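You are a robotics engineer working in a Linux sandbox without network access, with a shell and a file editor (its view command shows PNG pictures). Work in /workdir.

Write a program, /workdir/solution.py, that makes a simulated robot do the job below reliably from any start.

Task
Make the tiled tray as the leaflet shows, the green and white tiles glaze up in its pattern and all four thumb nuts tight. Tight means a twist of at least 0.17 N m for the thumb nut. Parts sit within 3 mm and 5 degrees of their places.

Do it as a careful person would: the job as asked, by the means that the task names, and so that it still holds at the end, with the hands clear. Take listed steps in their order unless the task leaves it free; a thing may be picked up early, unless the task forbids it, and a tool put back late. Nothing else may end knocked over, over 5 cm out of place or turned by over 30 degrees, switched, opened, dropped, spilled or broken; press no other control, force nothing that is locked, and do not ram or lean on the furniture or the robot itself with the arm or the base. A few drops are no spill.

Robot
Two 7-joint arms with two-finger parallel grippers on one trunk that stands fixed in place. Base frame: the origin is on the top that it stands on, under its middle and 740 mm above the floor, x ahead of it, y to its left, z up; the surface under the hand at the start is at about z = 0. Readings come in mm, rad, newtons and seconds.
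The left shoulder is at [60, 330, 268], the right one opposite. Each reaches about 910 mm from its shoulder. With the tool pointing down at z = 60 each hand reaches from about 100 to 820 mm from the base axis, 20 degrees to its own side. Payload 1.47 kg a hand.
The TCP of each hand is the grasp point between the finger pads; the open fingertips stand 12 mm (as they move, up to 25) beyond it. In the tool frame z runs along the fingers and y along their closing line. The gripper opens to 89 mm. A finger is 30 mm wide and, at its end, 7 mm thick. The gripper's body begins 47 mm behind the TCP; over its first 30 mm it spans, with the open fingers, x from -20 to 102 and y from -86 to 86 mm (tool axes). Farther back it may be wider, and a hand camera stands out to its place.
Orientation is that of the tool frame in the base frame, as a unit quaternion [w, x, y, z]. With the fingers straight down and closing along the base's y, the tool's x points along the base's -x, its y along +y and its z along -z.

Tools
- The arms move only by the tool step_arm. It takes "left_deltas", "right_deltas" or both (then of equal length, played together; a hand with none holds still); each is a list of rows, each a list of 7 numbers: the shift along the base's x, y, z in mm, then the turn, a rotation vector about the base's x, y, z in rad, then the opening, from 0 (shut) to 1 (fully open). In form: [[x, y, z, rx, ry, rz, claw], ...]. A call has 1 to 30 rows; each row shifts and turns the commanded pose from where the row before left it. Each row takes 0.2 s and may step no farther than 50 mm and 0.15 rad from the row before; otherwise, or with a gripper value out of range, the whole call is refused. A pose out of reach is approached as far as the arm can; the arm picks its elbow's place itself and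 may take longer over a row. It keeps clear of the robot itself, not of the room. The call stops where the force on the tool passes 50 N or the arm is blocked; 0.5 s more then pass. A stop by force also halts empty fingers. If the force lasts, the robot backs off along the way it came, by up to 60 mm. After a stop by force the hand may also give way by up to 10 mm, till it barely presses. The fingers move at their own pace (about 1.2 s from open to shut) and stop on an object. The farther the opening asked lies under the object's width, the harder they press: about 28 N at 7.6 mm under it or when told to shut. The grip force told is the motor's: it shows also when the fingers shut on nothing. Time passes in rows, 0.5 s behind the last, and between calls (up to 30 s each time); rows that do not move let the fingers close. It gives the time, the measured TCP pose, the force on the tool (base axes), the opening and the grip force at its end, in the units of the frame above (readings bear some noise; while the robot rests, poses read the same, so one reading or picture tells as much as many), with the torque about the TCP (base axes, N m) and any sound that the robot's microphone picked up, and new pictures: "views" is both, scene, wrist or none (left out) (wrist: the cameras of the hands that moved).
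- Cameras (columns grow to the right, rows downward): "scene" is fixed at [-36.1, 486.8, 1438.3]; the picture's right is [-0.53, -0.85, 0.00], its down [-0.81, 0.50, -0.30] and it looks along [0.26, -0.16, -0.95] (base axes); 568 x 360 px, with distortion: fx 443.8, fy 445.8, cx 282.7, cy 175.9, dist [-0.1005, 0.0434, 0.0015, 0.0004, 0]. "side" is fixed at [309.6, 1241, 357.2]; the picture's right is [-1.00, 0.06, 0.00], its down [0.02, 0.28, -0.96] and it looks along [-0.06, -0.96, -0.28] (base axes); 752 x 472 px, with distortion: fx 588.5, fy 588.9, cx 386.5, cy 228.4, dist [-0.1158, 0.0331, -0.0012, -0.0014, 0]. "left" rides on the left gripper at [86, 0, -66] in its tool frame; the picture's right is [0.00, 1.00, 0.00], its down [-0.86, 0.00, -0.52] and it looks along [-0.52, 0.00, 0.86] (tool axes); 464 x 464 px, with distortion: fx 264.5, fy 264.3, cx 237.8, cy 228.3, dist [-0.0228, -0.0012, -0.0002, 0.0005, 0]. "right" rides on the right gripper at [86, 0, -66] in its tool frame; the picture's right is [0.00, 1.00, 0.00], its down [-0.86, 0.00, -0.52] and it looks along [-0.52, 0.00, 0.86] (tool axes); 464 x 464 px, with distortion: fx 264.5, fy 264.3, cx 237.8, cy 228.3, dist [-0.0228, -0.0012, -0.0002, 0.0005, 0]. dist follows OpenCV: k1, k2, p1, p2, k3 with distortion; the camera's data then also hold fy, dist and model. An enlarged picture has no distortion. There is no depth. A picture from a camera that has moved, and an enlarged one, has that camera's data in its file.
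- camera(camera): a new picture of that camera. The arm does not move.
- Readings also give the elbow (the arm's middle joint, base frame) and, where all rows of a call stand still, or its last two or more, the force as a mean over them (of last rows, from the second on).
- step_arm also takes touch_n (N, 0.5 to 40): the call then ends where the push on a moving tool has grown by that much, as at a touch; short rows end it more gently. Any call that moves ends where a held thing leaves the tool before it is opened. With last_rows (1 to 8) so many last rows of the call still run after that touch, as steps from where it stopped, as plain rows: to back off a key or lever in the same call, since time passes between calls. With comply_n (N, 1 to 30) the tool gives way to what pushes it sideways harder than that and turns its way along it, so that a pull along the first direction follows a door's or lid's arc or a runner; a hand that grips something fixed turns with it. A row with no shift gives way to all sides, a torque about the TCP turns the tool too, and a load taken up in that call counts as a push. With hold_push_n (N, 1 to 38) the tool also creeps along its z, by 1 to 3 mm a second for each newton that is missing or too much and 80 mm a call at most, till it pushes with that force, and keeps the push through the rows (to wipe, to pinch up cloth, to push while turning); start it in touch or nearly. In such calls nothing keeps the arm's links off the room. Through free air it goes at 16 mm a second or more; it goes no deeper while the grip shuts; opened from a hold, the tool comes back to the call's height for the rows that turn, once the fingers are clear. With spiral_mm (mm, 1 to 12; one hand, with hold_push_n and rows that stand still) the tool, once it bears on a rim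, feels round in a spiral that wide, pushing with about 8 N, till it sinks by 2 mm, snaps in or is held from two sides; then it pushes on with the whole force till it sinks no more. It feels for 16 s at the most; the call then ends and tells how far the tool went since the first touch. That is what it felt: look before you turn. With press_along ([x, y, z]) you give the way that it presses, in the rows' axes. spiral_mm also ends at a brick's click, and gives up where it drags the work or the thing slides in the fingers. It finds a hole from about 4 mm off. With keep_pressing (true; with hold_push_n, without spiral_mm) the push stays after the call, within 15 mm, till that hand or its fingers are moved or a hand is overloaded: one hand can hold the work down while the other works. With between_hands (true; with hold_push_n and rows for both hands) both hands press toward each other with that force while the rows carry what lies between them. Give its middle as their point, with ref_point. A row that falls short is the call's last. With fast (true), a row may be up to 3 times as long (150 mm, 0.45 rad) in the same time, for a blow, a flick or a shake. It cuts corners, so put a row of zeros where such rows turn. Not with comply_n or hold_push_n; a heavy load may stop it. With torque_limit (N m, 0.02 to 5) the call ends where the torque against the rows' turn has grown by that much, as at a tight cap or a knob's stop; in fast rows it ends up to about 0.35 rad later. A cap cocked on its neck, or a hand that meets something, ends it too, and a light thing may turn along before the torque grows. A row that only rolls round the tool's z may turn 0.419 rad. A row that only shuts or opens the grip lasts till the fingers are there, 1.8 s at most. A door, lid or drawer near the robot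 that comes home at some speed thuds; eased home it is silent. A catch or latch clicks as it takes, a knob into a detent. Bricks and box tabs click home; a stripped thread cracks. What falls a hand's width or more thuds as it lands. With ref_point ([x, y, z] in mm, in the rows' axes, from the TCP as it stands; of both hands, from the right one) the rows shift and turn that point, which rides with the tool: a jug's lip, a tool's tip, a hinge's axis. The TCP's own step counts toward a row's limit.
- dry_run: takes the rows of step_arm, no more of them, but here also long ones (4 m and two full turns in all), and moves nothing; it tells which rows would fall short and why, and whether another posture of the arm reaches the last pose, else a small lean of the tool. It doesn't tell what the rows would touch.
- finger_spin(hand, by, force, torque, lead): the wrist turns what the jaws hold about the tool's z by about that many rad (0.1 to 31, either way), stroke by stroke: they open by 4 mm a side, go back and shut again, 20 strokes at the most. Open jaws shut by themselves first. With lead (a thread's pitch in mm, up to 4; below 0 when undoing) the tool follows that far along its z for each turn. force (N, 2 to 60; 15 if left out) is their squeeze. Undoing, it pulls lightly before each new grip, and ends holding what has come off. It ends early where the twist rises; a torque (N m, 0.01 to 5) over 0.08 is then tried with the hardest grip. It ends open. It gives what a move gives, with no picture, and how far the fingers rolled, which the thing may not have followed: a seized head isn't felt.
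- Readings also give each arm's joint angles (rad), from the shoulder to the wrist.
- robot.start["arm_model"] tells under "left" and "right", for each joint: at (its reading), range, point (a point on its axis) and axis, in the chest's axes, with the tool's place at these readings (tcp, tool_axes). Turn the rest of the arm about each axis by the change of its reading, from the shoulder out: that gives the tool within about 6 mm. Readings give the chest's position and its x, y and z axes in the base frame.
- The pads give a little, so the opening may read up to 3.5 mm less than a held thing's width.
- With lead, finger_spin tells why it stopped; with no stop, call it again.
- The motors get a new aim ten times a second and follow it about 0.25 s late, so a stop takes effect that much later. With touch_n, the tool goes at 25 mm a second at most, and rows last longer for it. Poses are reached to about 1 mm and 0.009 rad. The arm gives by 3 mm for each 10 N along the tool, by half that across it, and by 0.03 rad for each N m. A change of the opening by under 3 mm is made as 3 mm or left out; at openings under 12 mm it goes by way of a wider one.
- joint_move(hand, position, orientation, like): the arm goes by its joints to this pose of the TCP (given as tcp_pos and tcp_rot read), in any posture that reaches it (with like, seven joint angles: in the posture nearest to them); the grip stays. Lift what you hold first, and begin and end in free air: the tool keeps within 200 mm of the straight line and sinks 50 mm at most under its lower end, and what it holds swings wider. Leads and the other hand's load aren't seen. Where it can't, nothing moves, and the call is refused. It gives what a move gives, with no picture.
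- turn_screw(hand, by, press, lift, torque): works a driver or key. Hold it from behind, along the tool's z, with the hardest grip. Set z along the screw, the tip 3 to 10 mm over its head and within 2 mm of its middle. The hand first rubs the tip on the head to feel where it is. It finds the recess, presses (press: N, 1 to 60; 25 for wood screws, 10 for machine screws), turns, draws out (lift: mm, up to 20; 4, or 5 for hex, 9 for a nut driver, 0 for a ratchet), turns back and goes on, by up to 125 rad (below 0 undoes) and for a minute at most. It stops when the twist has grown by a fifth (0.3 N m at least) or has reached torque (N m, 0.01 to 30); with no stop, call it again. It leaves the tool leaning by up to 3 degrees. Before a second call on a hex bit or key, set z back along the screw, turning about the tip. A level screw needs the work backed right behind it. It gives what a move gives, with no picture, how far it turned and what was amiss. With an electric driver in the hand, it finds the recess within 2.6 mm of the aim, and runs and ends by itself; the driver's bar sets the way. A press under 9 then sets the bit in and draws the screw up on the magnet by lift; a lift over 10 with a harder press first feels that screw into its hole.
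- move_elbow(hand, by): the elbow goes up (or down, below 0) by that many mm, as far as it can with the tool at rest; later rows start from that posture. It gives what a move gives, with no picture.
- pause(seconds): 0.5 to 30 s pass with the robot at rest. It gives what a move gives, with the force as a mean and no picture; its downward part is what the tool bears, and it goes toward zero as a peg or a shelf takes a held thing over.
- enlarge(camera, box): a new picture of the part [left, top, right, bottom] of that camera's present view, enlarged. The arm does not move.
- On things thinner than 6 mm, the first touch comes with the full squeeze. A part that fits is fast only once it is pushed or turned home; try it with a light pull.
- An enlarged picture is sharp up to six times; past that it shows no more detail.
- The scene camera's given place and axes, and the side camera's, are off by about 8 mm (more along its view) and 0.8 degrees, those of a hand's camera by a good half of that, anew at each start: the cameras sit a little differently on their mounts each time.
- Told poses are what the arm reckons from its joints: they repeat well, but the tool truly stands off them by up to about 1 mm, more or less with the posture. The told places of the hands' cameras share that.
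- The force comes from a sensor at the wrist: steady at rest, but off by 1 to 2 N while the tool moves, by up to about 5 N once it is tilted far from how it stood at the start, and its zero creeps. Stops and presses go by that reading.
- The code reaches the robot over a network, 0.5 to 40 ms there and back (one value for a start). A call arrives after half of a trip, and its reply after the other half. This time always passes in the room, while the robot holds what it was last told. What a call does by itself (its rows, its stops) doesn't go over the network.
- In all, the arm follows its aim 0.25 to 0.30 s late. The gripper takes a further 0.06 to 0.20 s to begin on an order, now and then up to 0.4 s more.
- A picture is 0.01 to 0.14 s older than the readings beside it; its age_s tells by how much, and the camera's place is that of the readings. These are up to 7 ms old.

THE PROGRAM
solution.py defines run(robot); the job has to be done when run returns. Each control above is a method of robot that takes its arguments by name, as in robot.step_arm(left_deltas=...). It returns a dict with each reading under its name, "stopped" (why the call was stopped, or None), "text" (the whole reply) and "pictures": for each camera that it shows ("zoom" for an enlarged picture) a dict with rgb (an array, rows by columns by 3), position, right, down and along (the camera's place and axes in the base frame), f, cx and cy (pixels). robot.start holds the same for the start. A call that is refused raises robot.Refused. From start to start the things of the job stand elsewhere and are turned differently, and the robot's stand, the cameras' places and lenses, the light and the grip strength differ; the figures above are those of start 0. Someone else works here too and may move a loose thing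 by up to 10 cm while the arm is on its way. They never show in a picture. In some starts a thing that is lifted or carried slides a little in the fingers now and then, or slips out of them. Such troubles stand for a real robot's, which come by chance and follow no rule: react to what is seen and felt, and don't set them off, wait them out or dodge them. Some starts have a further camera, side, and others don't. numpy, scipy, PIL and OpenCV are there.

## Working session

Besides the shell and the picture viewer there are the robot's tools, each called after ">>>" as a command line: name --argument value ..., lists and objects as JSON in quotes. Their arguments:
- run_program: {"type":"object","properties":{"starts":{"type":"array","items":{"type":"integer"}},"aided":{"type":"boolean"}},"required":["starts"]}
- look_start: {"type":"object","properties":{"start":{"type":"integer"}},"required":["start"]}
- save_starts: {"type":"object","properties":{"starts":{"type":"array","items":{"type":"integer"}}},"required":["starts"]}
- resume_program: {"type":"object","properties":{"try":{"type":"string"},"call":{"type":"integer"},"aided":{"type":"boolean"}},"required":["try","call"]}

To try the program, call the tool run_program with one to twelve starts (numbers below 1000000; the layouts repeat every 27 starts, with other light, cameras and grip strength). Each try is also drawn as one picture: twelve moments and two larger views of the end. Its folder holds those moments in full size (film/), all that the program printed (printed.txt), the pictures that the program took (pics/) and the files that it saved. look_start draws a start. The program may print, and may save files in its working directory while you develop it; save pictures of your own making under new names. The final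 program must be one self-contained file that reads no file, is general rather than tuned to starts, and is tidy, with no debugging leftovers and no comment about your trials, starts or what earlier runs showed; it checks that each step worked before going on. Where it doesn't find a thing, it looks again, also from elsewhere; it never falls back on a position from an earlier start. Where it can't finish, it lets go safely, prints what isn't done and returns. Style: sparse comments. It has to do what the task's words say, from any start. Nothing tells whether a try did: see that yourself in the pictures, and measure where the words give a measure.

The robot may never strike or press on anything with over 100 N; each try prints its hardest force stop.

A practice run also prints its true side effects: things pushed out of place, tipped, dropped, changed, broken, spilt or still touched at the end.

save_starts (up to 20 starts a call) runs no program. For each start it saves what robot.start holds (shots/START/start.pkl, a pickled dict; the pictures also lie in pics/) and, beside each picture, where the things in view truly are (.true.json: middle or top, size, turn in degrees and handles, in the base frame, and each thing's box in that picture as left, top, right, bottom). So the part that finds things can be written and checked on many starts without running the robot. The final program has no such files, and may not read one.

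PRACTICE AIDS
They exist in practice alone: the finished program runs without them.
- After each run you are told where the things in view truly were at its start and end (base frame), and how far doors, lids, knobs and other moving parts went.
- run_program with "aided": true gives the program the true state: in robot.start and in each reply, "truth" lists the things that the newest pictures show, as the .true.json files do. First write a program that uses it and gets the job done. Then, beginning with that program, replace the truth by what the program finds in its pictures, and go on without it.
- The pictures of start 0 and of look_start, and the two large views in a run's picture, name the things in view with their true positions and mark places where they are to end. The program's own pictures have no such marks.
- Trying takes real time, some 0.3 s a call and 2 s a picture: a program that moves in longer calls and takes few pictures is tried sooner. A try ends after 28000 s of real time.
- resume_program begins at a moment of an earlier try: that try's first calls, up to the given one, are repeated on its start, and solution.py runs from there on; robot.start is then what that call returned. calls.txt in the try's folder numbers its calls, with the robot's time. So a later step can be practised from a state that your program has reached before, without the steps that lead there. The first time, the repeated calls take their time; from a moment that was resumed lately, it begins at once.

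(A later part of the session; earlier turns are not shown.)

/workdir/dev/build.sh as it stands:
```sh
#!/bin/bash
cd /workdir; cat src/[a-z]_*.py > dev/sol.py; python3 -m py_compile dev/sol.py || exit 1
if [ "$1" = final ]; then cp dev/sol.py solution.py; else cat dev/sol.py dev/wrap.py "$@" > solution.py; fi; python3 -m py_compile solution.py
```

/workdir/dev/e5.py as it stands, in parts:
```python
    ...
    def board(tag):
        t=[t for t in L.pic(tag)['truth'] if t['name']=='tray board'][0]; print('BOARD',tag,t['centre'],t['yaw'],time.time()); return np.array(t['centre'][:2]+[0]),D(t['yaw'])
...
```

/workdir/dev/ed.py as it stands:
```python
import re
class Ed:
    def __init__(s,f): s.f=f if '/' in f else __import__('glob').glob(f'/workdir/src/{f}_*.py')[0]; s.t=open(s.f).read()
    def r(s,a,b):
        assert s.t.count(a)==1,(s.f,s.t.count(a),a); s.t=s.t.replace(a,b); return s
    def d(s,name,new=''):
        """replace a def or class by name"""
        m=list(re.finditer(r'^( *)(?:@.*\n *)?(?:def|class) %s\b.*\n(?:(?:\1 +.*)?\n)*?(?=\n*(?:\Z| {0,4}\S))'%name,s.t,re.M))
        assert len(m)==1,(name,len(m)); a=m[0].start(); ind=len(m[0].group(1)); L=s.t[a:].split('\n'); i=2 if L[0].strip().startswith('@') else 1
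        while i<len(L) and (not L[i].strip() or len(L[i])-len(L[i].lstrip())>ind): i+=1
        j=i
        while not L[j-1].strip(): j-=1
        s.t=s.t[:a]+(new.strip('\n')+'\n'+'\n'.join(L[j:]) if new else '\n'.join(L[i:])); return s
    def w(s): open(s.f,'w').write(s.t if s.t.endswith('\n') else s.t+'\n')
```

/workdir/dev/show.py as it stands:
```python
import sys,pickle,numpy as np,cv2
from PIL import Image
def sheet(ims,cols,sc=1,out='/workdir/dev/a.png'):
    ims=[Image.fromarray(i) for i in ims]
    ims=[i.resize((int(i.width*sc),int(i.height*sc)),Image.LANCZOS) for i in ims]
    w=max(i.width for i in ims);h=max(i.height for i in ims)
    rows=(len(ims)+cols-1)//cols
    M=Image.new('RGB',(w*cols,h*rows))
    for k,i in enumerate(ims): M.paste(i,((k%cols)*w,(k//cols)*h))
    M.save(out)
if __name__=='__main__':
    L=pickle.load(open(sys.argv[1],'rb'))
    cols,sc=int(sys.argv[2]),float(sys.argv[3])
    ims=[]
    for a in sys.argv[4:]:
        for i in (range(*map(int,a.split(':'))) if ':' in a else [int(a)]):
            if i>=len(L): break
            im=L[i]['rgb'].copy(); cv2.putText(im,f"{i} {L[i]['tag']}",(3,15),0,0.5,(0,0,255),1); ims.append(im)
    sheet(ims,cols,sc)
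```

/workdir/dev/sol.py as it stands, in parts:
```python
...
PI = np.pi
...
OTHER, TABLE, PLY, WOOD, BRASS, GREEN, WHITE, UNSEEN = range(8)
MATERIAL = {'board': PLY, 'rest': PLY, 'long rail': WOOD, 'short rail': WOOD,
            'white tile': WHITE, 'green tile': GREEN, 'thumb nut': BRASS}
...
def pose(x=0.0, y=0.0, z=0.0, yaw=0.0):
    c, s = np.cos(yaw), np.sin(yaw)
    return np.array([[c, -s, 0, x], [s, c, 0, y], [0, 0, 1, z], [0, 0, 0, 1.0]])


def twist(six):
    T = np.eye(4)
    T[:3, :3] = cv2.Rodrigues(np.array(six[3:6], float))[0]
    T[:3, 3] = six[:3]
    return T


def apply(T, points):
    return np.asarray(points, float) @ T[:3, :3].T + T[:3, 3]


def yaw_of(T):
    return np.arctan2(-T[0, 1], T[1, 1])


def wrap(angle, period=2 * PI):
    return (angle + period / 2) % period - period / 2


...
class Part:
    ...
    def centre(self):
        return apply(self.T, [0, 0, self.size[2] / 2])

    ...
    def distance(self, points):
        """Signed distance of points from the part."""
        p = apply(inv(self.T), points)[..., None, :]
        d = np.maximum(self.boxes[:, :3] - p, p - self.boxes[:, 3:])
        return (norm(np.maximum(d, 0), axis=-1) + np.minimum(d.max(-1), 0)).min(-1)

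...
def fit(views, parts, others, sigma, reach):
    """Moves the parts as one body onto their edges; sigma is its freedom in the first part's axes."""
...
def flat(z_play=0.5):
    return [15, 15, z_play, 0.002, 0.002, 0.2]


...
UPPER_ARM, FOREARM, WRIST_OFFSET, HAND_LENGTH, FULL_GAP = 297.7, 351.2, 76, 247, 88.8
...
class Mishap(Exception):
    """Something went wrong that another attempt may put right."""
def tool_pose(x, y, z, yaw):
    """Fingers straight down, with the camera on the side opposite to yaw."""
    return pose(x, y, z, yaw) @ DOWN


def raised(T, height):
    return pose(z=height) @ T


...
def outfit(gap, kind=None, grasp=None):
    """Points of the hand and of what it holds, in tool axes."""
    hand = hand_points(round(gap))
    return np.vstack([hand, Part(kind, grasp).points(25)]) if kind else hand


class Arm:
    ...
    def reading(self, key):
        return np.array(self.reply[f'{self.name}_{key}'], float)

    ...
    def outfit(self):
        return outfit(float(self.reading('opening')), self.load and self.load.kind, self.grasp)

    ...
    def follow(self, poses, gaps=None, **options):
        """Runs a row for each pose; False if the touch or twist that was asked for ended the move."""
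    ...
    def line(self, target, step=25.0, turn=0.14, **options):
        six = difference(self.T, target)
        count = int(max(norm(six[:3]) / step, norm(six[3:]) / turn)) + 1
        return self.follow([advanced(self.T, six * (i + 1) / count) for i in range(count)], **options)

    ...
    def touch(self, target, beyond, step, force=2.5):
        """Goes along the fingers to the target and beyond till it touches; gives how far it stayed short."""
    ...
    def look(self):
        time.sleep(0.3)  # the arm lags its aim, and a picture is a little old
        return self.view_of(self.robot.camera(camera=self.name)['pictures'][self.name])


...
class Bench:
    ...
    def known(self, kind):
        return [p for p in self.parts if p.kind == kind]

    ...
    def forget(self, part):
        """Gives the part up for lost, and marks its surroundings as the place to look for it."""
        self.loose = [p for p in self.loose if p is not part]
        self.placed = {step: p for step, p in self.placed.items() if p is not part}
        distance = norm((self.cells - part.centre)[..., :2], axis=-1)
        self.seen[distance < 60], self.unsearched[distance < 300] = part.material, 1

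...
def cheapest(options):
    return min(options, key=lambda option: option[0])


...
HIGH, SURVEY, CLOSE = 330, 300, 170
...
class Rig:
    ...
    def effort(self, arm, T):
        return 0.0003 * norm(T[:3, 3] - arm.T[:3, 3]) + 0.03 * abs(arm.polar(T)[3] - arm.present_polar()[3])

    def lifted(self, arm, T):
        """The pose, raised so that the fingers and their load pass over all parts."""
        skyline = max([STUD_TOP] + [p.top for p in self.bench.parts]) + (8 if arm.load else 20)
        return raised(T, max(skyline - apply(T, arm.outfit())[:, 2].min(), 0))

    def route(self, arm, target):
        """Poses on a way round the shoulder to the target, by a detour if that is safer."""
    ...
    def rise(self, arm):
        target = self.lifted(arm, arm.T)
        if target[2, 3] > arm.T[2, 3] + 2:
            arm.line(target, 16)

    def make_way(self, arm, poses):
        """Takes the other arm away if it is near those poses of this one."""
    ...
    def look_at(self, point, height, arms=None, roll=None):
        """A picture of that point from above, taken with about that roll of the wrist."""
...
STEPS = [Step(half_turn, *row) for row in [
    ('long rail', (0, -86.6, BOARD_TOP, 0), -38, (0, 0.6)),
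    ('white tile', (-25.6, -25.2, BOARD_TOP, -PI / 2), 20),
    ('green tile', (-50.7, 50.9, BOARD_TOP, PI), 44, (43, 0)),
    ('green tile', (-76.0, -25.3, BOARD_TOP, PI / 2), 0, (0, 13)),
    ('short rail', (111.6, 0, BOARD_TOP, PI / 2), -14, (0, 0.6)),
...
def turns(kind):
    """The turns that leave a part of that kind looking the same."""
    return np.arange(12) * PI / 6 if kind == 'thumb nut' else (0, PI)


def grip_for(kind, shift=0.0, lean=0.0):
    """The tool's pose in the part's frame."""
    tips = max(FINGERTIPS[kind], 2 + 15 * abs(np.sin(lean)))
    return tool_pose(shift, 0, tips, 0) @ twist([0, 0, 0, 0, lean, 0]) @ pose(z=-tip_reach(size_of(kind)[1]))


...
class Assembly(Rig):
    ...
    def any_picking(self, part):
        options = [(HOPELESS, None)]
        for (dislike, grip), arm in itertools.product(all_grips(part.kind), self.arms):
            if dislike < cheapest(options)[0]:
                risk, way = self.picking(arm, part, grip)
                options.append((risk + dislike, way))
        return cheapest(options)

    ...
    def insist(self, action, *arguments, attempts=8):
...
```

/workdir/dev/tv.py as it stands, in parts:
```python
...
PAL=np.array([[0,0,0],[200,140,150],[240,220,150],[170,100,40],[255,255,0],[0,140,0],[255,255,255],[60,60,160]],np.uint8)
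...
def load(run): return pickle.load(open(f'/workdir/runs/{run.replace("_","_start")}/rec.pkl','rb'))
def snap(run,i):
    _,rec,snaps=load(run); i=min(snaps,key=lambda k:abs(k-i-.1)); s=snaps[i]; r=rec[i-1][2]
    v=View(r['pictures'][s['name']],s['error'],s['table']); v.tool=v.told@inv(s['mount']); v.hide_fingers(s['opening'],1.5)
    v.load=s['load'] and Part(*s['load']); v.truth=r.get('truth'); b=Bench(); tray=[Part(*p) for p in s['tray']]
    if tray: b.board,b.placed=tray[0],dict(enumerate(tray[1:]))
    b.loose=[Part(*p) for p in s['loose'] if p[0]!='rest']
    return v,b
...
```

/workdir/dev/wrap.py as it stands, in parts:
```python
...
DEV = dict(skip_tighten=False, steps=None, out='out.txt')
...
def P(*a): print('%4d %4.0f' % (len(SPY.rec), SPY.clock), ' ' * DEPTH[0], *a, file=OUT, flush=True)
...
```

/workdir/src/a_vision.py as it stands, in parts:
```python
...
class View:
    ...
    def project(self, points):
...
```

```bash
cd /workdir && python3 - <<'E'
import sys; sys.path.insert(0,'/workdir/dev')
from ed import Ed
a=Ed('a')
a.r("""Points of the silhouette (of a tile, of its glaze too) in the part's frame, with tangents and normals.""","""Points of the silhouette (of an inlaid tile, of its top) in the part's frame, with tangents and normals.""")
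a.r("if faces_b != faces_c or (self.is_tile and faces_c and c == 2):","if (faces_c and c == 2) if self.inlaid else faces_b != faces_c:")
a.r("""    real = outermost.copy()
    for other in others:
        if other is not part:
            if part.is_tile and other.is_tile:
                real |= other.distance(points) < 4.5
""","""    real = outermost | part.inlaid
    for other in others:
        if other is not part:
""")
a.r("self.material, self.is_tile = MATERIAL[kind], 'tile' in kind","self.material, self.is_tile, self.inlaid = MATERIAL[kind], 'tile' in kind, False")
a.r("{BRASS: {WOOD: 0.7, PLY: 0.5},","{BRASS: {WOOD: 0.8, PLY: 0.75},")
a.w()
c=Ed('c')
c.r("""            trial = Part(part.kind, part.T)
            result = fit([view], [trial], others, flat(0.3), reach)""","""            trial = Part(part.kind, part.T)
            trial.inlaid = part.is_tile
            result = fit([view], [trial], others, flat(0.3), reach)""")
c.w()
b=Ed('b')
b.r('''    def unwind(self):''','''    def winding(self):
        """How far the posture has drifted from that with the elbow up."""
        return norm(self.reading('joint angles')[[2, 4]] * [1, 1.7])

    def unwind(self):''')
b.w()
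d=Ed('d')
d.r("""                self.rise(other)
                other.follow(self.route(other, park))
""","""                self.travel(other, park, first=False)
""")
d.d('travel','''
    def tidy_posture(self, arm, allowed):
        high = raised(arm.T, max(CLOSE - arm.T[2, 3], 0))
        if arm.winding() > allowed and not arm.load and self.risk(arm, high, arm.outfit()) < 0.6:
            arm.line(high)
            arm.unwind()

    def travel(self, arm, target, gap=None, first=True):
        """Goes to the target, or over it if it is low; the arm that comes first has the right of way."""
        self.rise(arm)
        self.tidy_posture(arm, 1.2)
        poses = self.route(arm, self.lifted(arm, target))
        if first:
            self.make_way(arm, poses)
        self.aim = arm, target
        arm.follow(poses, [arm.gap if gap is None else gap] * len(poses))
        if target[2, 3] >= CLOSE:
            self.tidy_posture(arm, 0.5)
''')
d.r("""        risk, arm, T = cheapest(options)
        self.travel(arm, T, None if arm.load else FULL_GAP)
        if risk < 0.5 and not arm.load and norm(arm.reading('joint angles')[[2, 4]] / [1.2, 0.7]) > 1:
            arm.unwind()
""","""        _, arm, T = cheapest(options)
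        self.travel(arm, T, None if arm.load else FULL_GAP)
""")
d.w()
e=Ed('e')
e.r('''"""How far the part is off its place, in mm or in half degrees of turn, whichever is more."""''','''"""How far the part is off its place in mm; a degree of turn counts as 0.7 mm."""''')
e.r("""            raise Mishap(f'the fingers missed the {part.kind}')""","""            bench.forget(part)
            raise Mishap(f'the fingers missed the {part.kind}')""")
e.w()
E
cat > dev/drops.py <<'E'
DEV.update(skip_tighten=True, cap=8)
def _run(robot):
    job = Assembly(robot); b = job.bench
    rng = np.random.default_rng(int(abs(robot.start['pictures']['scene']['position'][0]) * 100))
    job.insist(job.survey, attempts=4)
    for count in range(1, rng.choice([1, 2, 3, 5]) + 1): job.insist(job.build, STEPS[:count])
    def truth(name): return [t for t in SPY.truth if t['name'] == name]
    for it in range(24):
        try:
            group = ['nut', 'tile', 'nut', 'rail', 'tile'][it % 5]
            cand = [p for p in b.loose if group in p.kind]
            if not cand: continue
            part = cand[rng.integers(len(cand))]
            risk, way = job.any_picking(part)
            if risk > 2.5: continue
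            arm, _, grip, turn, gap = way
            job.travel(arm, part.T @ pose(yaw=turn) @ grip @ pose(z=-70), gap); arm.look()
            t = min([t for t in SPY.truth if t['name'].endswith(part.kind)], key=lambda t: norm(t['centre'] - part.centre)); name = t['name']
            if norm(t['centre'] - part.centre) > 25: continue
            y = yaw_of(part.T) + turn
            part.T = pose(*t['centre'][:2], max(t['centre'][2] - part.size[2] / 2, 0), y + (0 if group == 'nut' else wrap(np.radians(t['yaw']) - y, PI)))
            arm.line(part.T @ grip @ pose(z=-22)); arm.touch(part.T @ grip, 0, 4, 4)
            if arm.grip(part.size[1] - 10) < part.size[1] - 7: arm.grip(gap); job.rise(arm); continue
            b.loose.remove(part); arm.load, arm.grasp = part, inv(grip)
            try:
                job.rise(arm)
                mode = rng.choice(['near', 'near', 'tray', 'lean'] if group != 'tile' else ['near', 'near', 'tray', 'part'])
                opts = []
                for k in range(40):
                    if mode == 'tray': xy = apply(b.board.T, [rng.uniform(-110, 110), rng.uniform(-90, 90), 0])[:2]
                    elif mode == 'part': q = [p for p in b.loose if p.is_tile] or b.loose; xy = q[rng.integers(len(q))].centre[:2] + rng.normal(0, 30, 2)
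                    else: xy = arm.T[:2, 3] + rng.normal(0, 25, 2)
                    T = tool_pose(*xy, arm.T[2, 3], yaw_of(arm.T) + rng.normal(0, .3 if mode == 'near' else 1))
                    if mode == 'lean' or (group == 'nut' and rng.random() < .5): T = T @ twist([0, 0, 0, 0, rng.uniform(.3, .8), 0] if group == 'nut' else [0, 0, 0, rng.choice([-1, 1]) * rng.uniform(.3, .7), 0, 0])
                    opts.append((max(job.risk(arm, T, arm.outfit()), .2), T))
                T = cheapest(opts)[1]
                job.travel(arm, T); arm.load = None; arm.grip(part.size[1] + 25)
            except Mishap: mode = 'slip'
            arm.load = None; where = arm.T[:3, 3].copy()
            job.look_at(where, SURVEY, [arm]); i0 = len(SPY.rec); t = truth(name)
            if not t: P('DROP lost', name); continue
            t = t[0]; job.look_at(np.array(t['centre']) + rng.normal(0, 12, 3), CLOSE, [arm], rng.uniform(-1.5, 1.5)); i1 = len(SPY.rec)
            part.T = pose(*t['centre'][:2], max(t['centre'][2] - part.size[2] / 2, 0), np.radians(t['yaw']))
            r, T = cheapest((job.risk(arm, T, outfit(gap)) + job.effort(arm, T), T) for T in [part.T @ pose(yaw=a) @ grip_for(part.kind) @ pose(z=-70) for a in turns(part.kind)])
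            i2 = 0
            if r < 2: job.travel(arm, T, gap); arm.look(); i2 = len(SPY.rec)
            P('DROP', repr((name, part.kind, str(mode), i0, i1, i2, t['centre'], t['yaw'], t['tilt'], round(float(norm((where - t['centre'])[:2]))))))
            b.loose.append(part)
        except (Mishap, robot.Refused) as e:
            P('exp', e)
            try:
                for arm in job.arms: arm.load = None; arm.grip(max(arm.gap, 65)); job.rise(arm)
            except Mishap: pass
E
dev/build.sh dev/drops.py && python3 - <<'E'
import pickle
_,rec,_=pickle.load(open('/workdir/runs/015_start13/rec.pkl','rb'))
print([t['name'] for t in rec[599][2]['truth']]); print([t for t in rec[599][2]['truth'] if t['tilt']==180])
import sys; sys.path.insert(0,'/workdir/dev')
from sol import *
T=tool_pose(0,0,0,PI)@twist([0,0,0,0,.5,0]); print(T.round(2))
E
```

```text
['tray board', 'long rail', 'short rail', 'long rail', 'short rail', 'white tile', 'white tile', 'green tile', 'green tile', 'green tile', 'green tile', 'thumb nut', 'thumb nut', 'thumb nut', 'thumb nut', 'leaflet']
[{'name': 'thumb nut', 'centre': [371.0, -366.0, 8.0], 'size': [22.0, 22.0, 16.0], 'yaw': -112.0, 'tilt': 180, 'foot_top_z': [0.0, 16.0]}]
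[[ 0.88 -0.    0.48  0.  ]
 [-0.   -1.   -0.    0.  ]
 [ 0.48  0.   -0.88  0.  ]
 [ 0.    0.    0.    1.  ]]
```

```bash
cd /workdir && python3 - <<'E'
import sys; sys.path.insert(0,'/workdir/dev')
from ed import Ed
Ed('/workdir/dev/drops.py').r("return [t for t in SPY.truth if t['name'] == name]","return sorted([t for t in SPY.truth if t['name'] == name and all(norm(p.centre - t['centre']) > 7 for p in b.known(name))], key=lambda t: norm(where - t['centre']))").r("t['tilt'], round(","t['tilt'], t['foot_top_z'], round(").w()
E
dev/build.sh dev/drops.py
```

```text
(no output)
```

>>> run_program --starts '[6,12,19,22,9,13,16,20]' --aided true

```text
start 6: the program ran to its end; ended at 780 s after 497 calls; force stops 0; side effects: none; picture: runs/016_start6/film.png
truly, at the start (base frame, mm): tray board middle [317.0, 9.0, 19.0], turned 179.0 degrees; long rail middle [224.0, -337.0, 10.0], turned -91.0 degrees; short rail middle [47.0, -173.0, 10.0], turned 154.0 degrees; long rail middle [296.0, -314.0, 10.0], turned -83.0 degrees; short rail middle [543.0, -378.0, 10.0], turned 132.0 degrees; white tile middle [402.0, 290.0, 17.0], turned -4.0 degrees; white tile middle [252.0, 360.0, 17.0], turned -26.0 degrees; green tile middle [179.0, 213.0, 17.0], turned -26.0 degrees; green tile middle [216.0, 286.0, 17.0], turned -26.0 degrees; green tile middle [396.0, 208.0, 17.0], turned -4.0 degrees; green tile middle [408.0, 371.0, 17.0], turned -4.0 degrees; thumb nut middle [286.0, -153.0, 8.0], turned 83.0 degrees; thumb nut middle [459.0, -191.0, 8.0], turned 171.0 degrees; thumb nut middle [431.0, -293.0, 8.0], turned -87.0 degrees; thumb nut middle [473.0, -80.0, 8.0], turned -72.0 degrees; tile rest middle [402.0, 290.0, 6.0], turned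 -94.0 degrees
truly, at the end (base frame, mm): 
 _run(SPY)
         ~~~~^^^^^
  File "solution.py", line 1617, in _run
    t = min([t for t in SPY.truth if t['name'].endswith(part.kind)], key=lambda t: norm(t['centre'] - part.centre)); name = t['name']
ValueError: min() iterable argument is empty

sim 780 real 630 cpu 39 placed 5 tight 0 98:long rail is no longer where it was

start 12: the program ran to its end; ended at 355 s after 235 calls; force stops 0; side effects: none; picture: runs/016_start12/film.png
truly, at the start (base frame, mm): tray board middle [321.0, 105.0, 19.0], turned 1.0 degrees; long rail middle [261.0, -187.0, 10.0], turned 101.0 degrees; short rail middle [397.0, -398.0, 10.0], turned -45.0 degrees; long rail middle [510.0, -184.0, 10.0], turned 177.0 degrees; short rail middle [470.0, -8.0, 10.0], turned 89.0 degrees; white tile middle [423.0, 359.0, 17.0], turned 34.0 degrees; white tile middle [169.0, 474.0, 17.0], turned 25.0 degrees; green tile middle [240.0, 326.0, 17.0], turned 25.0 degrees; green tile middle [204.0, 400.0, 17.0], turned 25.0 degrees; green tile middle [469.0, 291.0, 17.0], turned 34.0 degrees; green tile middle [376.0, 427.0, 17.0], turned 34.0 degrees; thumb nut middle [401.0, -243.0, 8.0], turned 4.0 degrees; thumb nut middle [420.0, -60.0, 8.0], turned -147.0 degrees; thumb nut middle [181.0, -182.0, 8.0], turned 164.0 degrees; thumb nut middle [526.0, -340.0, 8.0], turned -153.0 degrees; tile rest middle [423.0, 359.0, 6.0], turned -56.0 degrees
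truly, at the end (base frame, mm): 
 _run(SPY)
         ~~~~^^^^^
  File "solution.py", line 1617, in _run
    t = min([t for t in SPY.truth if t['name'].endswith(part.kind)], key=lambda t: norm(t['centre'] - part.centre)); name = t['name']
ValueError: min() iterable argument is empty

sim 355 real 300 cpu 21 placed 1 tight 0

start 19: the program ran to its end; ended at 534 s after 322 calls; force stops 0; side effects: none; picture: runs/016_start19/film.png
truly, at the start (base frame, mm): tray board middle [331.0, -12.0, 19.0], turned -89.0 degrees; long rail middle [235.0, -350.0, 10.0], turned -90.0 degrees; short rail middle [477.0, -551.0, 10.0], turned 38.0 degrees; long rail middle [286.0, -426.0, 10.0], turned 90.0 degrees; short rail middle [444.0, -336.0, 10.0], turned -1.0 degrees; white tile middle [419.0, 269.0, 17.0], turned 4.0 degrees; white tile middle [279.0, 351.0, 17.0], turned -31.0 degrees; green tile middle [195.0, 210.0, 17.0], turned -31.0 degrees; green tile middle [237.0, 280.0, 17.0], turned -31.0 degrees; green tile middle [425.0, 187.0, 17.0], turned 4.0 degrees; green tile middle [413.0, 351.0, 17.0], turned 4.0 degrees; thumb nut middle [499.0, -28.0, 8.0], turned -168.0 degrees; thumb nut middle [312.0, -199.0, 8.0], turned 58.0 degrees; thumb nut middle [437.0, -176.0, 8.0], turned 32.0 degrees; thumb nut middle [364.0, -468.0, 8.0], turned -71.0 degrees; leaflet middle [648.0, -43.0, 133.0], turned -86.0 degrees
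truly, at the end (base frame, mm): 
 _run(SPY)
         ~~~~^^^^^
  File "solution.py", line 1617, in _run
    t = min([t for t in SPY.truth if t['name'].endswith(part.kind)], key=lambda t: norm(t['centre'] - part.centre)); name = t['name']
ValueError: min() iterable argument is empty

sim 533 real 443 cpu 30 placed 2 tight 0 84:left hand did not get to its aim

start 22: the program ran to its end; ended at 885 s after 572 calls; force stops 0; side effects: none; picture: runs/016_start22/film.png
truly, at the start (base frame, mm): tray board middle [334.0, -53.0, 19.0], turned -68.0 degrees; long rail middle [178.0, -403.0, 10.0], turned 83.0 degrees; short rail middle [121.0, -151.0, 10.0], turned -100.0 degrees; long rail middle [239.0, -372.0, 10.0], turned -85.0 degrees; short rail middle [412.0, -413.0, 10.0], turned 4.0 degrees; white tile middle [406.0, 238.0, 17.0], turned -12.0 degrees; white tile middle [230.0, 308.0, 17.0], turned 3.0 degrees; green tile middle [238.0, 144.0, 17.0], turned 3.0 degrees; green tile middle [234.0, 226.0, 17.0], turned 3.0 degrees; green tile middle [389.0, 158.0, 17.0], turned -12.0 degrees; green tile middle [424.0, 318.0, 17.0], turned -12.0 degrees; thumb nut middle [402.0, -240.0, 8.0], turned 58.0 degrees; thumb nut middle [302.0, -282.0, 8.0], turned 120.0 degrees; thumb nut middle [359.0, -495.0, 8.0], turned 72.0 degrees; thumb nut middle [525.0, -490.0, 8.0], turned -13.0 degrees; tile rest middle [406.0, 238.0, 6.0], turned -102.0 degrees
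truly, at the end (base frame, mm): tray board middle [292.0, -53.0, 19.0], turned -68.0 degrees; long rail middle [373.0, -21.0, 20.0], turned -68.0 degrees; short rail middle [282.0, -103.0, 31.0], turned 167.0 degrees; long rail middle [211.0, -84.0, 20.0], turned -68.0 degrees; short rail middle [417.0, -445.0, 9.0], turned -38.0 degrees; white tile middle [259.0, -39.0, 15.0], turned -158.0 degrees; white tile middle [244.0, -12.0, 28.0], turned -103.0 degrees; green tile middle [283.0, 84.0, 24.0], turned -21.0 degrees; green tile middle [505.0, 315.0, 5.0], turned -80.0 degrees; green tile middle [375.0, 196.0, 17.0], turned 0.0 degrees; green tile middle [278.0, 24.0, 24.0], turned -31.0 degrees; thumb nut middle [325.0, 29.0, 18.0], turned 43.0 degrees; thumb nut middle [330.0, 38.0, 36.0], turned -160.0 degrees; thumb nut middle [100.0, -427.0, 11.0], turned 170.0 degrees; thumb nut middle [343.0, -18.0, 20.0], turned -146.0 degrees; leaflet middle [600.0, -85.0, 133.0], turned -94.0 degrees
sim 885 real 751 cpu 48 placed 3 tight 0 129:long rail is no longer where it was

start 9: the program ran to its end; ended at 489 s after 319 calls; force stops 0; side effects: none; picture: runs/016_start9/film.png
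truly, at the start (base frame, mm): tray board middle [458.0, -159.0, 19.0], turned -1.0 degrees; long rail middle [743.0, -115.0, 10.0], turned -1.0 degrees; short rail middle [684.0, -244.0, 10.0], turned -146.0 degrees; long rail middle [778.0, -55.0, 10.0], turned 169.0 degrees; short rail middle [845.0, 33.0, 10.0], turned -172.0 degrees; white tile middle [284.0, 61.0, 17.0], turned 112.0 degrees; white tile middle [54.0, -153.0, 17.0], turned 108.0 degrees; green tile middle [210.0, -103.0, 17.0], turned 108.0 degrees; green tile middle [132.0, -128.0, 17.0], turned 108.0 degrees; green tile middle [360.0, 92.0, 17.0], turned 112.0 degrees; green tile middle [208.0, 29.0, 17.0], turned 112.0 degrees; thumb nut middle [582.0, 5.0, 8.0], turned 33.0 degrees; thumb nut middle [478.0, 29.0, 8.0], turned -30.0 degrees; thumb nut middle [822.0, 186.0, 8.0], turned -11.0 degrees; thumb nut middle [746.0, 158.0, 8.0], turned 131.0 degrees; leaflet middle [421.0, 314.0, 133.0], turned -12.0 degrees
truly, at the end (base frame, mm): tray board middle [458.0, -158.0, 19.0], turned -1.0 degrees; long rail middle [457.0, -245.0, 20.0], turned 179.0 degrees; short rail middle [396.0, -146.0, 39.0], turned -67.0 degrees; long rail middle [459.0, -72.0, 20.0], turned 179.0 degrees; short rail middle [846.0, 34.0, 10.0], turned -170.0 degrees; white tile middle [432.0, -183.0, 15.0], turned 89.0 degrees; white tile middle [54.0, -153.0, 17.0], turned 108.0 degrees; green tile middle [210.0, -103.0, 17.0], turned 108.0 degrees; green tile middle [142.0, -136.0, 17.0], turned 116.0 degrees; green tile middle [74.0, -135.0, 26.0], turned 144.0 degrees; green tile middle [289.0, 3.0, 13.0], turned 96.0 degrees; thumb nut middle [471.0, -118.0, 21.0], turned -128.0 degrees; thumb nut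 middle [478.0, 29.0, 8.0], turned -30.0 degrees; thumb nut middle [430.0, -156.0, 30.0], turned 52.0 degrees; thumb nut middle [764.0, 156.0, 10.0], turned 103.0 degrees; tile rest middle [284.0, 61.0, 6.0], turned 22.0 degrees
sim 489 real 417 cpu 25 placed 3 tight 0

start 13: the program ran to its end; ended at 402 s after 248 calls; force stops 0; side effects: none; picture: runs/016_start13/film.png
truly, at the start (base frame, mm): tray board middle [357.0, -133.0, 19.0], turned 104.0 degrees; long rail middle [199.0, -352.0, 10.0], turned 88.0 degrees; short rail middle [514.0, -534.0, 10.0], turned 90.0 degrees; long rail middle [241.0, -453.0, 10.0], turned -91.0 degrees; short rail middle [391.0, -637.0, 10.0], turned 55.0 degrees; white tile middle [428.0, 162.0, 17.0], turned 2.0 degrees; white tile middle [229.0, 247.0, 17.0], turned 4.0 degrees; green tile middle [240.0, 83.0, 17.0], turned 4.0 degrees; green tile middle [235.0, 165.0, 17.0], turned 4.0 degrees; green tile middle [431.0, 80.0, 17.0], turned 2.0 degrees; green tile middle [425.0, 244.0, 17.0], turned 2.0 degrees; thumb nut middle [519.0, -157.0, 8.0], turned -63.0 degrees; thumb nut middle [511.0, -234.0, 8.0], turned 109.0 degrees; thumb nut middle [152.0, -337.0, 8.0], turned 116.0 degrees; thumb nut middle [423.0, -345.0, 8.0], turned -17.0 degrees; leaflet middle [668.0, -146.0, 133.0], turned -88.0 degrees
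truly, at the end (base frame, mm): 
 _run(SPY)
         ~~~~^^^^^
  File "solution.py", line 1617, in _run
    t = min([t for t in SPY.truth if t['name'].endswith(part.kind)], key=lambda t: norm(t['centre'] - part.centre)); name = t['name']
ValueError: min() iterable argument is empty

sim 402 real 328 cpu 21 placed 2 tight 0

start 16: the program ran to its end; ended at 473 s after 304 calls; force stops 0; side effects: none; picture: runs/016_start16/film.png
truly, at the start (base frame, mm): tray board middle [226.0, 143.0, 19.0], turned 176.0 degrees; long rail middle [75.0, -145.0, 10.0], turned 40.0 degrees; short rail middle [556.0, -267.0, 10.0], turned -58.0 degrees; long rail middle [263.0, -218.0, 10.0], turned -86.0 degrees; short rail middle [393.0, -231.0, 10.0], turned -93.0 degrees; white tile middle [478.0, 342.0, 17.0], turned 1.0 degrees; white tile middle [284.0, 513.0, 17.0], turned -22.0 degrees; green tile middle [222.0, 361.0, 17.0], turned -22.0 degrees; green tile middle [253.0, 437.0, 17.0], turned -22.0 degrees; green tile middle [480.0, 260.0, 17.0], turned 1.0 degrees; green tile middle [476.0, 424.0, 17.0], turned 1.0 degrees; thumb nut middle [141.0, 1.0, 8.0], turned 21.0 degrees; thumb nut middle [344.0, -204.0, 8.0], turned 76.0 degrees; thumb nut middle [320.0, -66.0, 8.0], turned -163.0 degrees; thumb nut middle [371.0, 4.0, 8.0], turned 146.0 degrees; tile rest middle [478.0, 342.0, 6.0], turned -89.0 degrees
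truly, at the end (base frame, mm): 
 _run(SPY)
         ~~~~^^^^^
  File "solution.py", line 1617, in _run
    t = min([t for t in SPY.truth if t['name'].endswith(part.kind)], key=lambda t: norm(t['centre'] - part.centre)); name = t['name']
ValueError: min() iterable argument is empty

sim 473 real 408 cpu 32 placed 5 tight 0 61:part slipped out of fingers

start 20: the program ran to its end; ended at 801 s after 525 calls; force stops 0; side effects: none; picture: runs/016_start20/film.png
truly, at the start (base frame, mm): tray board middle [349.0, 174.0, 19.0], turned -93.0 degrees; long rail middle [115.0, -101.0, 10.0], turned 91.0 degrees; short rail middle [317.0, -136.0, 10.0], turned -86.0 degrees; long rail middle [211.0, -119.0, 10.0], turned -111.0 degrees; short rail middle [398.0, -96.0, 10.0], turned -110.0 degrees; white tile middle [381.0, 458.0, 17.0], turned -32.0 degrees; white tile middle [181.0, 534.0, 17.0], turned 10.0 degrees; green tile middle [211.0, 372.0, 17.0], turned 10.0 degrees; green tile middle [196.0, 453.0, 17.0], turned 10.0 degrees; green tile middle [338.0, 388.0, 17.0], turned -32.0 degrees; green tile middle [425.0, 528.0, 17.0], turned -32.0 degrees; thumb nut middle [168.0, 164.0, 8.0], turned -50.0 degrees; thumb nut middle [578.0, -117.0, 8.0], turned -95.0 degrees; thumb nut middle [580.0, -40.0, 8.0], turned 74.0 degrees; thumb nut middle [467.0, -13.0, 8.0], turned -100.0 degrees; leaflet middle [623.0, 242.0, 133.0], turned -92.0 degrees
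truly, at the end (base frame, mm): tray board middle [324.0, 128.0, 19.0], turned -95.0 degrees; long rail middle [409.0, 121.0, 20.0], turned 85.0 degrees; short rail middle [479.0, 49.0, 14.0], turned 97.0 degrees; long rail middle [238.0, 135.0, 20.0], turned -95.0 degrees; short rail middle [318.0, 99.0, 31.0], turned -116.0 degrees; white tile middle [302.0, 156.0, 15.0], turned -4.0 degrees; white tile middle [448.0, 159.0, 5.0], turned -95.0 degrees; green tile middle [380.0, 176.0, 39.0], turned 49.0 degrees; green tile middle [285.0, 629.0, 5.0], turned -3.0 degrees; green tile middle [335.0, 321.0, 5.0], turned -24.0 degrees; green tile middle [397.0, 566.0, 15.0], turned -12.0 degrees; thumb nut middle [193.0, 171.0, 10.0], turned -31.0 degrees; thumb nut middle [301.0, 202.0, 18.0], turned 7.0 degrees; thumb nut middle [353.0, 176.0, 57.0], turned 121.0 degrees; thumb nut middle [409.0, -19.0, 10.0], turned -73.0 degrees; leaflet middle [623.0, 242.0, 133.0], turned -92.0 degrees
sim 800 real 637 cpu 37 placed 3 tight 0
```

```bash
cd /workdir && cat > dev/dr.py <<'E'
import glob,ast
def drops(pat='016'):
    out=[]
    for f in sorted(glob.glob(f'/workdir/runs/{pat}_*/out.txt')):
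        run=f.split('/')[-2].replace('start','')
        for l in open(f):
            if 'DROP (' in l: out.append((run,)+ast.literal_eval(l.split('DROP ')[1])[1:])
    return out
if __name__=='__main__':
    for g in ('nut','tile','rail'):
        print(g,' '.join('%s:%d,%s,t%d,z%.0f-%.0f,d%d;'%(d[0][4:],d[4],d[2][0],d[8],*d[9],d[10]) for d in drops() if g in d[1]))
E
python3 dev/dr.py; grep -h "DROP lost\|exp \|broke\|sound" runs/016_*/out.txt | cut -c1-100 | sed 's/^ *[0-9]* *[0-9]* *//' | sort | uniq -c; dev/lg 016_19 80 85; dev/lg 016_16 56 70 "touch\|track"; grep -c unwind runs/016_*/out.txt | tr '\n' ' '
```

```text
nut 12:83,l,t0,z0-16,d17; 12:112,n,t180,z0-16,d46; 12:156,t,t90,z6-37,d41; 12:189,t,t0,z10-26,d0; 13:139,l,t90,z-1-23,d88; 13:169,n,t50,z-6-26,d9; 13:215,l,t90,z-4-26,d10; 19:145,t,t0,z10-26,d0; 19:180,t,t7,z30-48,d2; 19:231,s,t151,z-1-25,d29; 19:288,t,t0,z10-26,d0; 20:174,n,t180,z0-16,d43; 20:206,n,t180,z0-16,d42; 20:333,n,t0,z0-16,d1; 20:362,n,t90,z-4-26,d27; 20:407,t,t90,z6-37,d9; 20:430,n,t90,z-3-25,d8; 20:478,n,t50,z-6-26,d11; 20:507,l,t95,z42-71,d9; 22:194,n,t180,z0-16,d47; 22:227,n,t180,z0-16,d60; 22:271,n,t0,z0-16,d2; 22:301,l,t90,z-3-25,d62; 22:350,l,t0,z0-16,d31; 22:386,t,t0,z10-26,d1; 22:446,t,t51,z4-36,d83; 22:479,l,t90,z-3-25,d210; 22:526,t,t170,z32-52,d10; 22:556,l,t166,z25-46,d28; 6:248,t,t0,z10-26,d1; 6:282,l,t0,z0-16,d20; 6:335,n,t0,z0-16,d5; 6:364,n,t50,z4-36,d16; 6:413,l,t180,z0-16,d22; 6:432,n,t180,z0-16,d9; 6:470,n,t0,z0-16,d12; 9:149,t,t90,z18-42,d21; 9:196,n,t50,z-6-26,d30; 9:237,l,t90,z0-22,d39; 9:286,t,t90,z7-36,d32; 9:303,n,t90,z8-35,d34;
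tile 12:97,n,t8,z0-24,d15; 12:141,p,t8,z9-33,d4; 12:171,n,t16,z0-37,d6; 12:220,t,t0,z10-19,d1; 13:152,n,t0,z12-21,d31; 13:198,n,t0,z12-21,d25; 13:231,s,t0,z12-21,d5; 16:283,t,t9,z19-46,d10; 19:165,n,t0,z12-21,d14; 19:216,n,t15,z8-36,d27; 19:272,n,t10,z11-31,d14; 19:306,p,t34,z-1-34,d40; 20:191,n,t10,z0-25,d10; 20:234,n,t11,z0-30,d10; 20:267,n,t17,z0-23,d9; 20:312,p,t19,z0-24,d29; 20:347,p,t16,z1-39,d12; 20:463,t,t9,z30-51,d3; 20:492,t,t0,z0-9,d41; 22:210,n,t16,z0-36,d12; 22:256,p,t0,z0-9,d25; 22:286,n,t0,z12-21,d2; 22:335,n,t7,z0-22,d0; 22:371,t,t0,z19-28,d1; 22:426,t,t2,z28-40,d12; 22:460,n,t24,z0-49,d6; 22:511,t,t10,z10-38,d12; 22:541,t,t6,z19-37,d14; 6:264,t,t0,z19-28,d21; 6:320,p,t2,z28-41,d24; 6:349,p,t26,z4-61,d5; 6:398,n,t0,z19-28,d1;
rail 12:126,n,t0,z0-20,d2; 12:203,n,t0,z0-20,d2; 13:183,n,t90,z0-18,d3; 19:199,t,t4,z20-52,d2; 19:257,l,t90,z0-18,d17; 20:220,n,t0,z0-20,d4; 20:298,t,t5,z8-44,d4; 20:382,t,t0,z0-20,d194; 20:446,n,t92,z10-41,d34; 20:523,s,t83,z-1-29,d68; 22:242,l,t90,z0-18,d29; 22:320,n,t0,z0-20,d6; 22:405,t,t0,z30-50,d0; 22:494,l,t7,z27-67,d27; 22:570,n,t10,z7-56,d24; 6:302,l,t90,z0-18,d27; 6:383,t,t3,z27-58,d1; 6:451,t,t1,z27-52,d3; 9:210,t,t4,z20-52,d1; 9:251,n,t0,z20-40,d27; 9:317,n,t90,z30-48,d36;
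      5 DROP lost thumb nut
      5 exp the left hand did not get to its aim
      3 exp the part slipped out of the fingers
      2 exp the right hand did not get to its aim
80 track -> True ['0.93/0.83/0.10'] b(281.7,-31.4,0.0|-89.7) err[-0.3 0.6]0.3
80 put_in S1
80 pick L lr(235.0,-349.5,0.1|90.4) (-38.0,0.0,31.4|-0.0) 3.14 36.00
80 go L (234.8,-311.5,101.5|-89.6) r665 roll2.9 rows33 risk 1.78 max 1.78 q35 [0.1 0.1] elb 27
80 go R (340.8,-521.9,330.0|158.7) r340 roll0.2 rows15 risk 0.00 max 0.00 q35 [0.2 0.1] elb 12
83 unwind -> None [-0.6 -0.5 0. 2.2 0. 1.4 -0.2] (341.7,-522.7,330.3|158.8)
84 KEY left hand  row 28 (row 28: the arm would meet the other arm; short by 20.0 mm and 0.122 rad)
84 MISHAP the left hand did not get to its aim
84 free_hands
57 set_aside R None [b(241.8,127.5,0.0|-3.3) b(256.8,112.5,0.0|-3.3) b(271.8,97.5,0.0|-3.3) b(286.8,82.5,0.0|-3.3)]
58 gauge_load R -> ['1.00/0.67/0.95'] grasp(-0.1,-0.0,-30.5|-0.0 t0.8) err[-0.1 -0.1 1. ]
58 go R (319.5,-140.0,75.5|-176.6 t0.8) r321 roll-0.6 rows8 risk 0.00 max 0.01 q35 [0.9 0.3] elb 54
61 STOP step_arm stopped in row 1 (right hand): the held thing left the tool
61 MISHAP the part slipped out of the fingers
61 free_hands
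61 forget tn(319.7,-139.5,15.2|-176.7 t0.3)
62 go R (240.3,157.6,170.0|-131.7) r520 roll-0.4 rows9 risk 0.00 max 0.24 q35 [0.5 0.2] elb 36
65 unwind -> None [ 1.2 0.2 0. 1.9 -0. 1. 0.4] (240.4,157.8,169.3|-131.6)
66 go R (390.8,-105.6,300.0|-154.1) r399 roll-0.1 rows9 risk 0.00 max 0.00 q35 [ 0. -0.] elb 2
68 + new tn(318.1,-139.6,-0.0|161.1) err[-0.9 -0.6 -0. ]
68 move_aside tn(370.1,4.4,0.1|110.2) [b(241.4,128.0,0.0|-3.9) b(256.4,113.0,0.0|-3.9) b(271.4,98.0,0.0|-3.9) b(286.4,83.0,0.0|-3.9)]
68 pick R tn(370.1,4.4,0.1|110.2) (0.0,0.0,31.4|-0.0) 2.09 40.00
68 go R (370.1,4.4,101.4|-129.8) r456 roll0.1 rows7 risk 0.00 max 0.00 q35 [-0.3 -0.1] elb 22
runs/016_start12/out.txt:7 runs/016_start13/out.txt:17 runs/016_start16/out.txt:18 runs/016_start19/out.txt:16 runs/016_start20/out.txt:19 runs/016_start22/out.txt:28 runs/016_start6/out.txt:27 runs/016_start9/out.txt:12 
```

```bash
cd /workdir/dev && cat > t12.py <<'E'
from tv import *
from dr import drops
ims=[]
for d in drops():
    if 'nut' in d[1] and d[5]:
        v,b=snap(d[0],d[5]); c=v.project(np.array(d[6])).astype(int)
        im=np.pad(v.rgb,((40,40),(40,40),(0,0)))[c[1]:c[1]+80,c[0]:c[0]+80]; im=cv2.resize(im.clip(0,255).astype(np.uint8),None,fx=2,fy=2,interpolation=cv2.INTER_CUBIC)
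        lb=np.pad(PAL[v.labels],((40,40),(40,40),(0,0)))[c[1]:c[1]+80,c[0]:c[0]+80]
        cv2.putText(im,f'{d[0][4:]}:{d[5]} t{d[8]}',(2,12),0,.45,(0,0,255),1); ims.append(np.hstack([im,np.vstack([lb,0*lb])]))
sheet(ims,6)
E
python3 t12.py
```

```text
(no output)
```

View /workdir/dev/a.png

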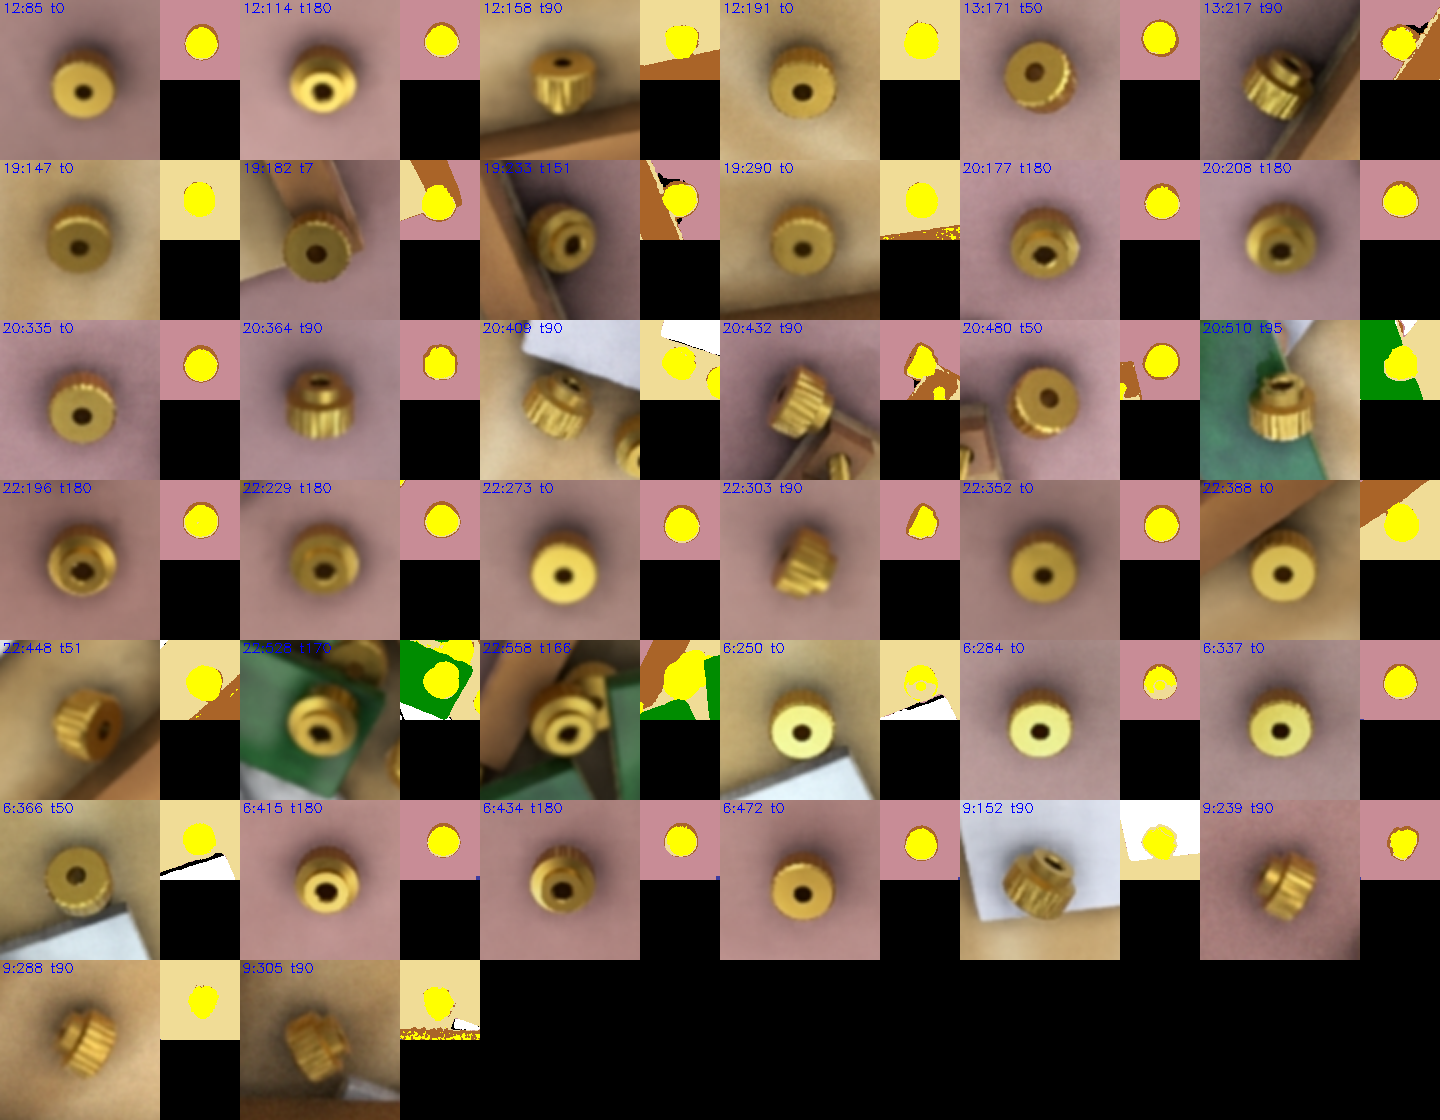

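```bash
cd /workdir/dev && cat > t13.py <<'E'
from tv import *
from dr import drops
ims=[]
for d in drops():
    if 'nut' not in d[1] and (d[8]>1 or d[2]=='tray'):
        v,b=snap(d[0],d[4]); c=v.project(np.array(d[6])).astype(int); h=110 if 'tile' in d[1] else 150
        im=np.pad(v.rgb,((h,h),(h,h),(0,0)))[c[1]:c[1]+2*h,c[0]:c[0]+2*h]; im=cv2.resize(im.clip(0,255).astype(np.uint8),(180,180),interpolation=cv2.INTER_AREA)
        cv2.putText(im,f'{d[0][4:]}:{d[4]} t{d[8]}',(2,12),0,.45,(0,0,255),1); ims.append(im)
sheet(ims,8)
E
python3 t13.py
```

```text
(no output)
```

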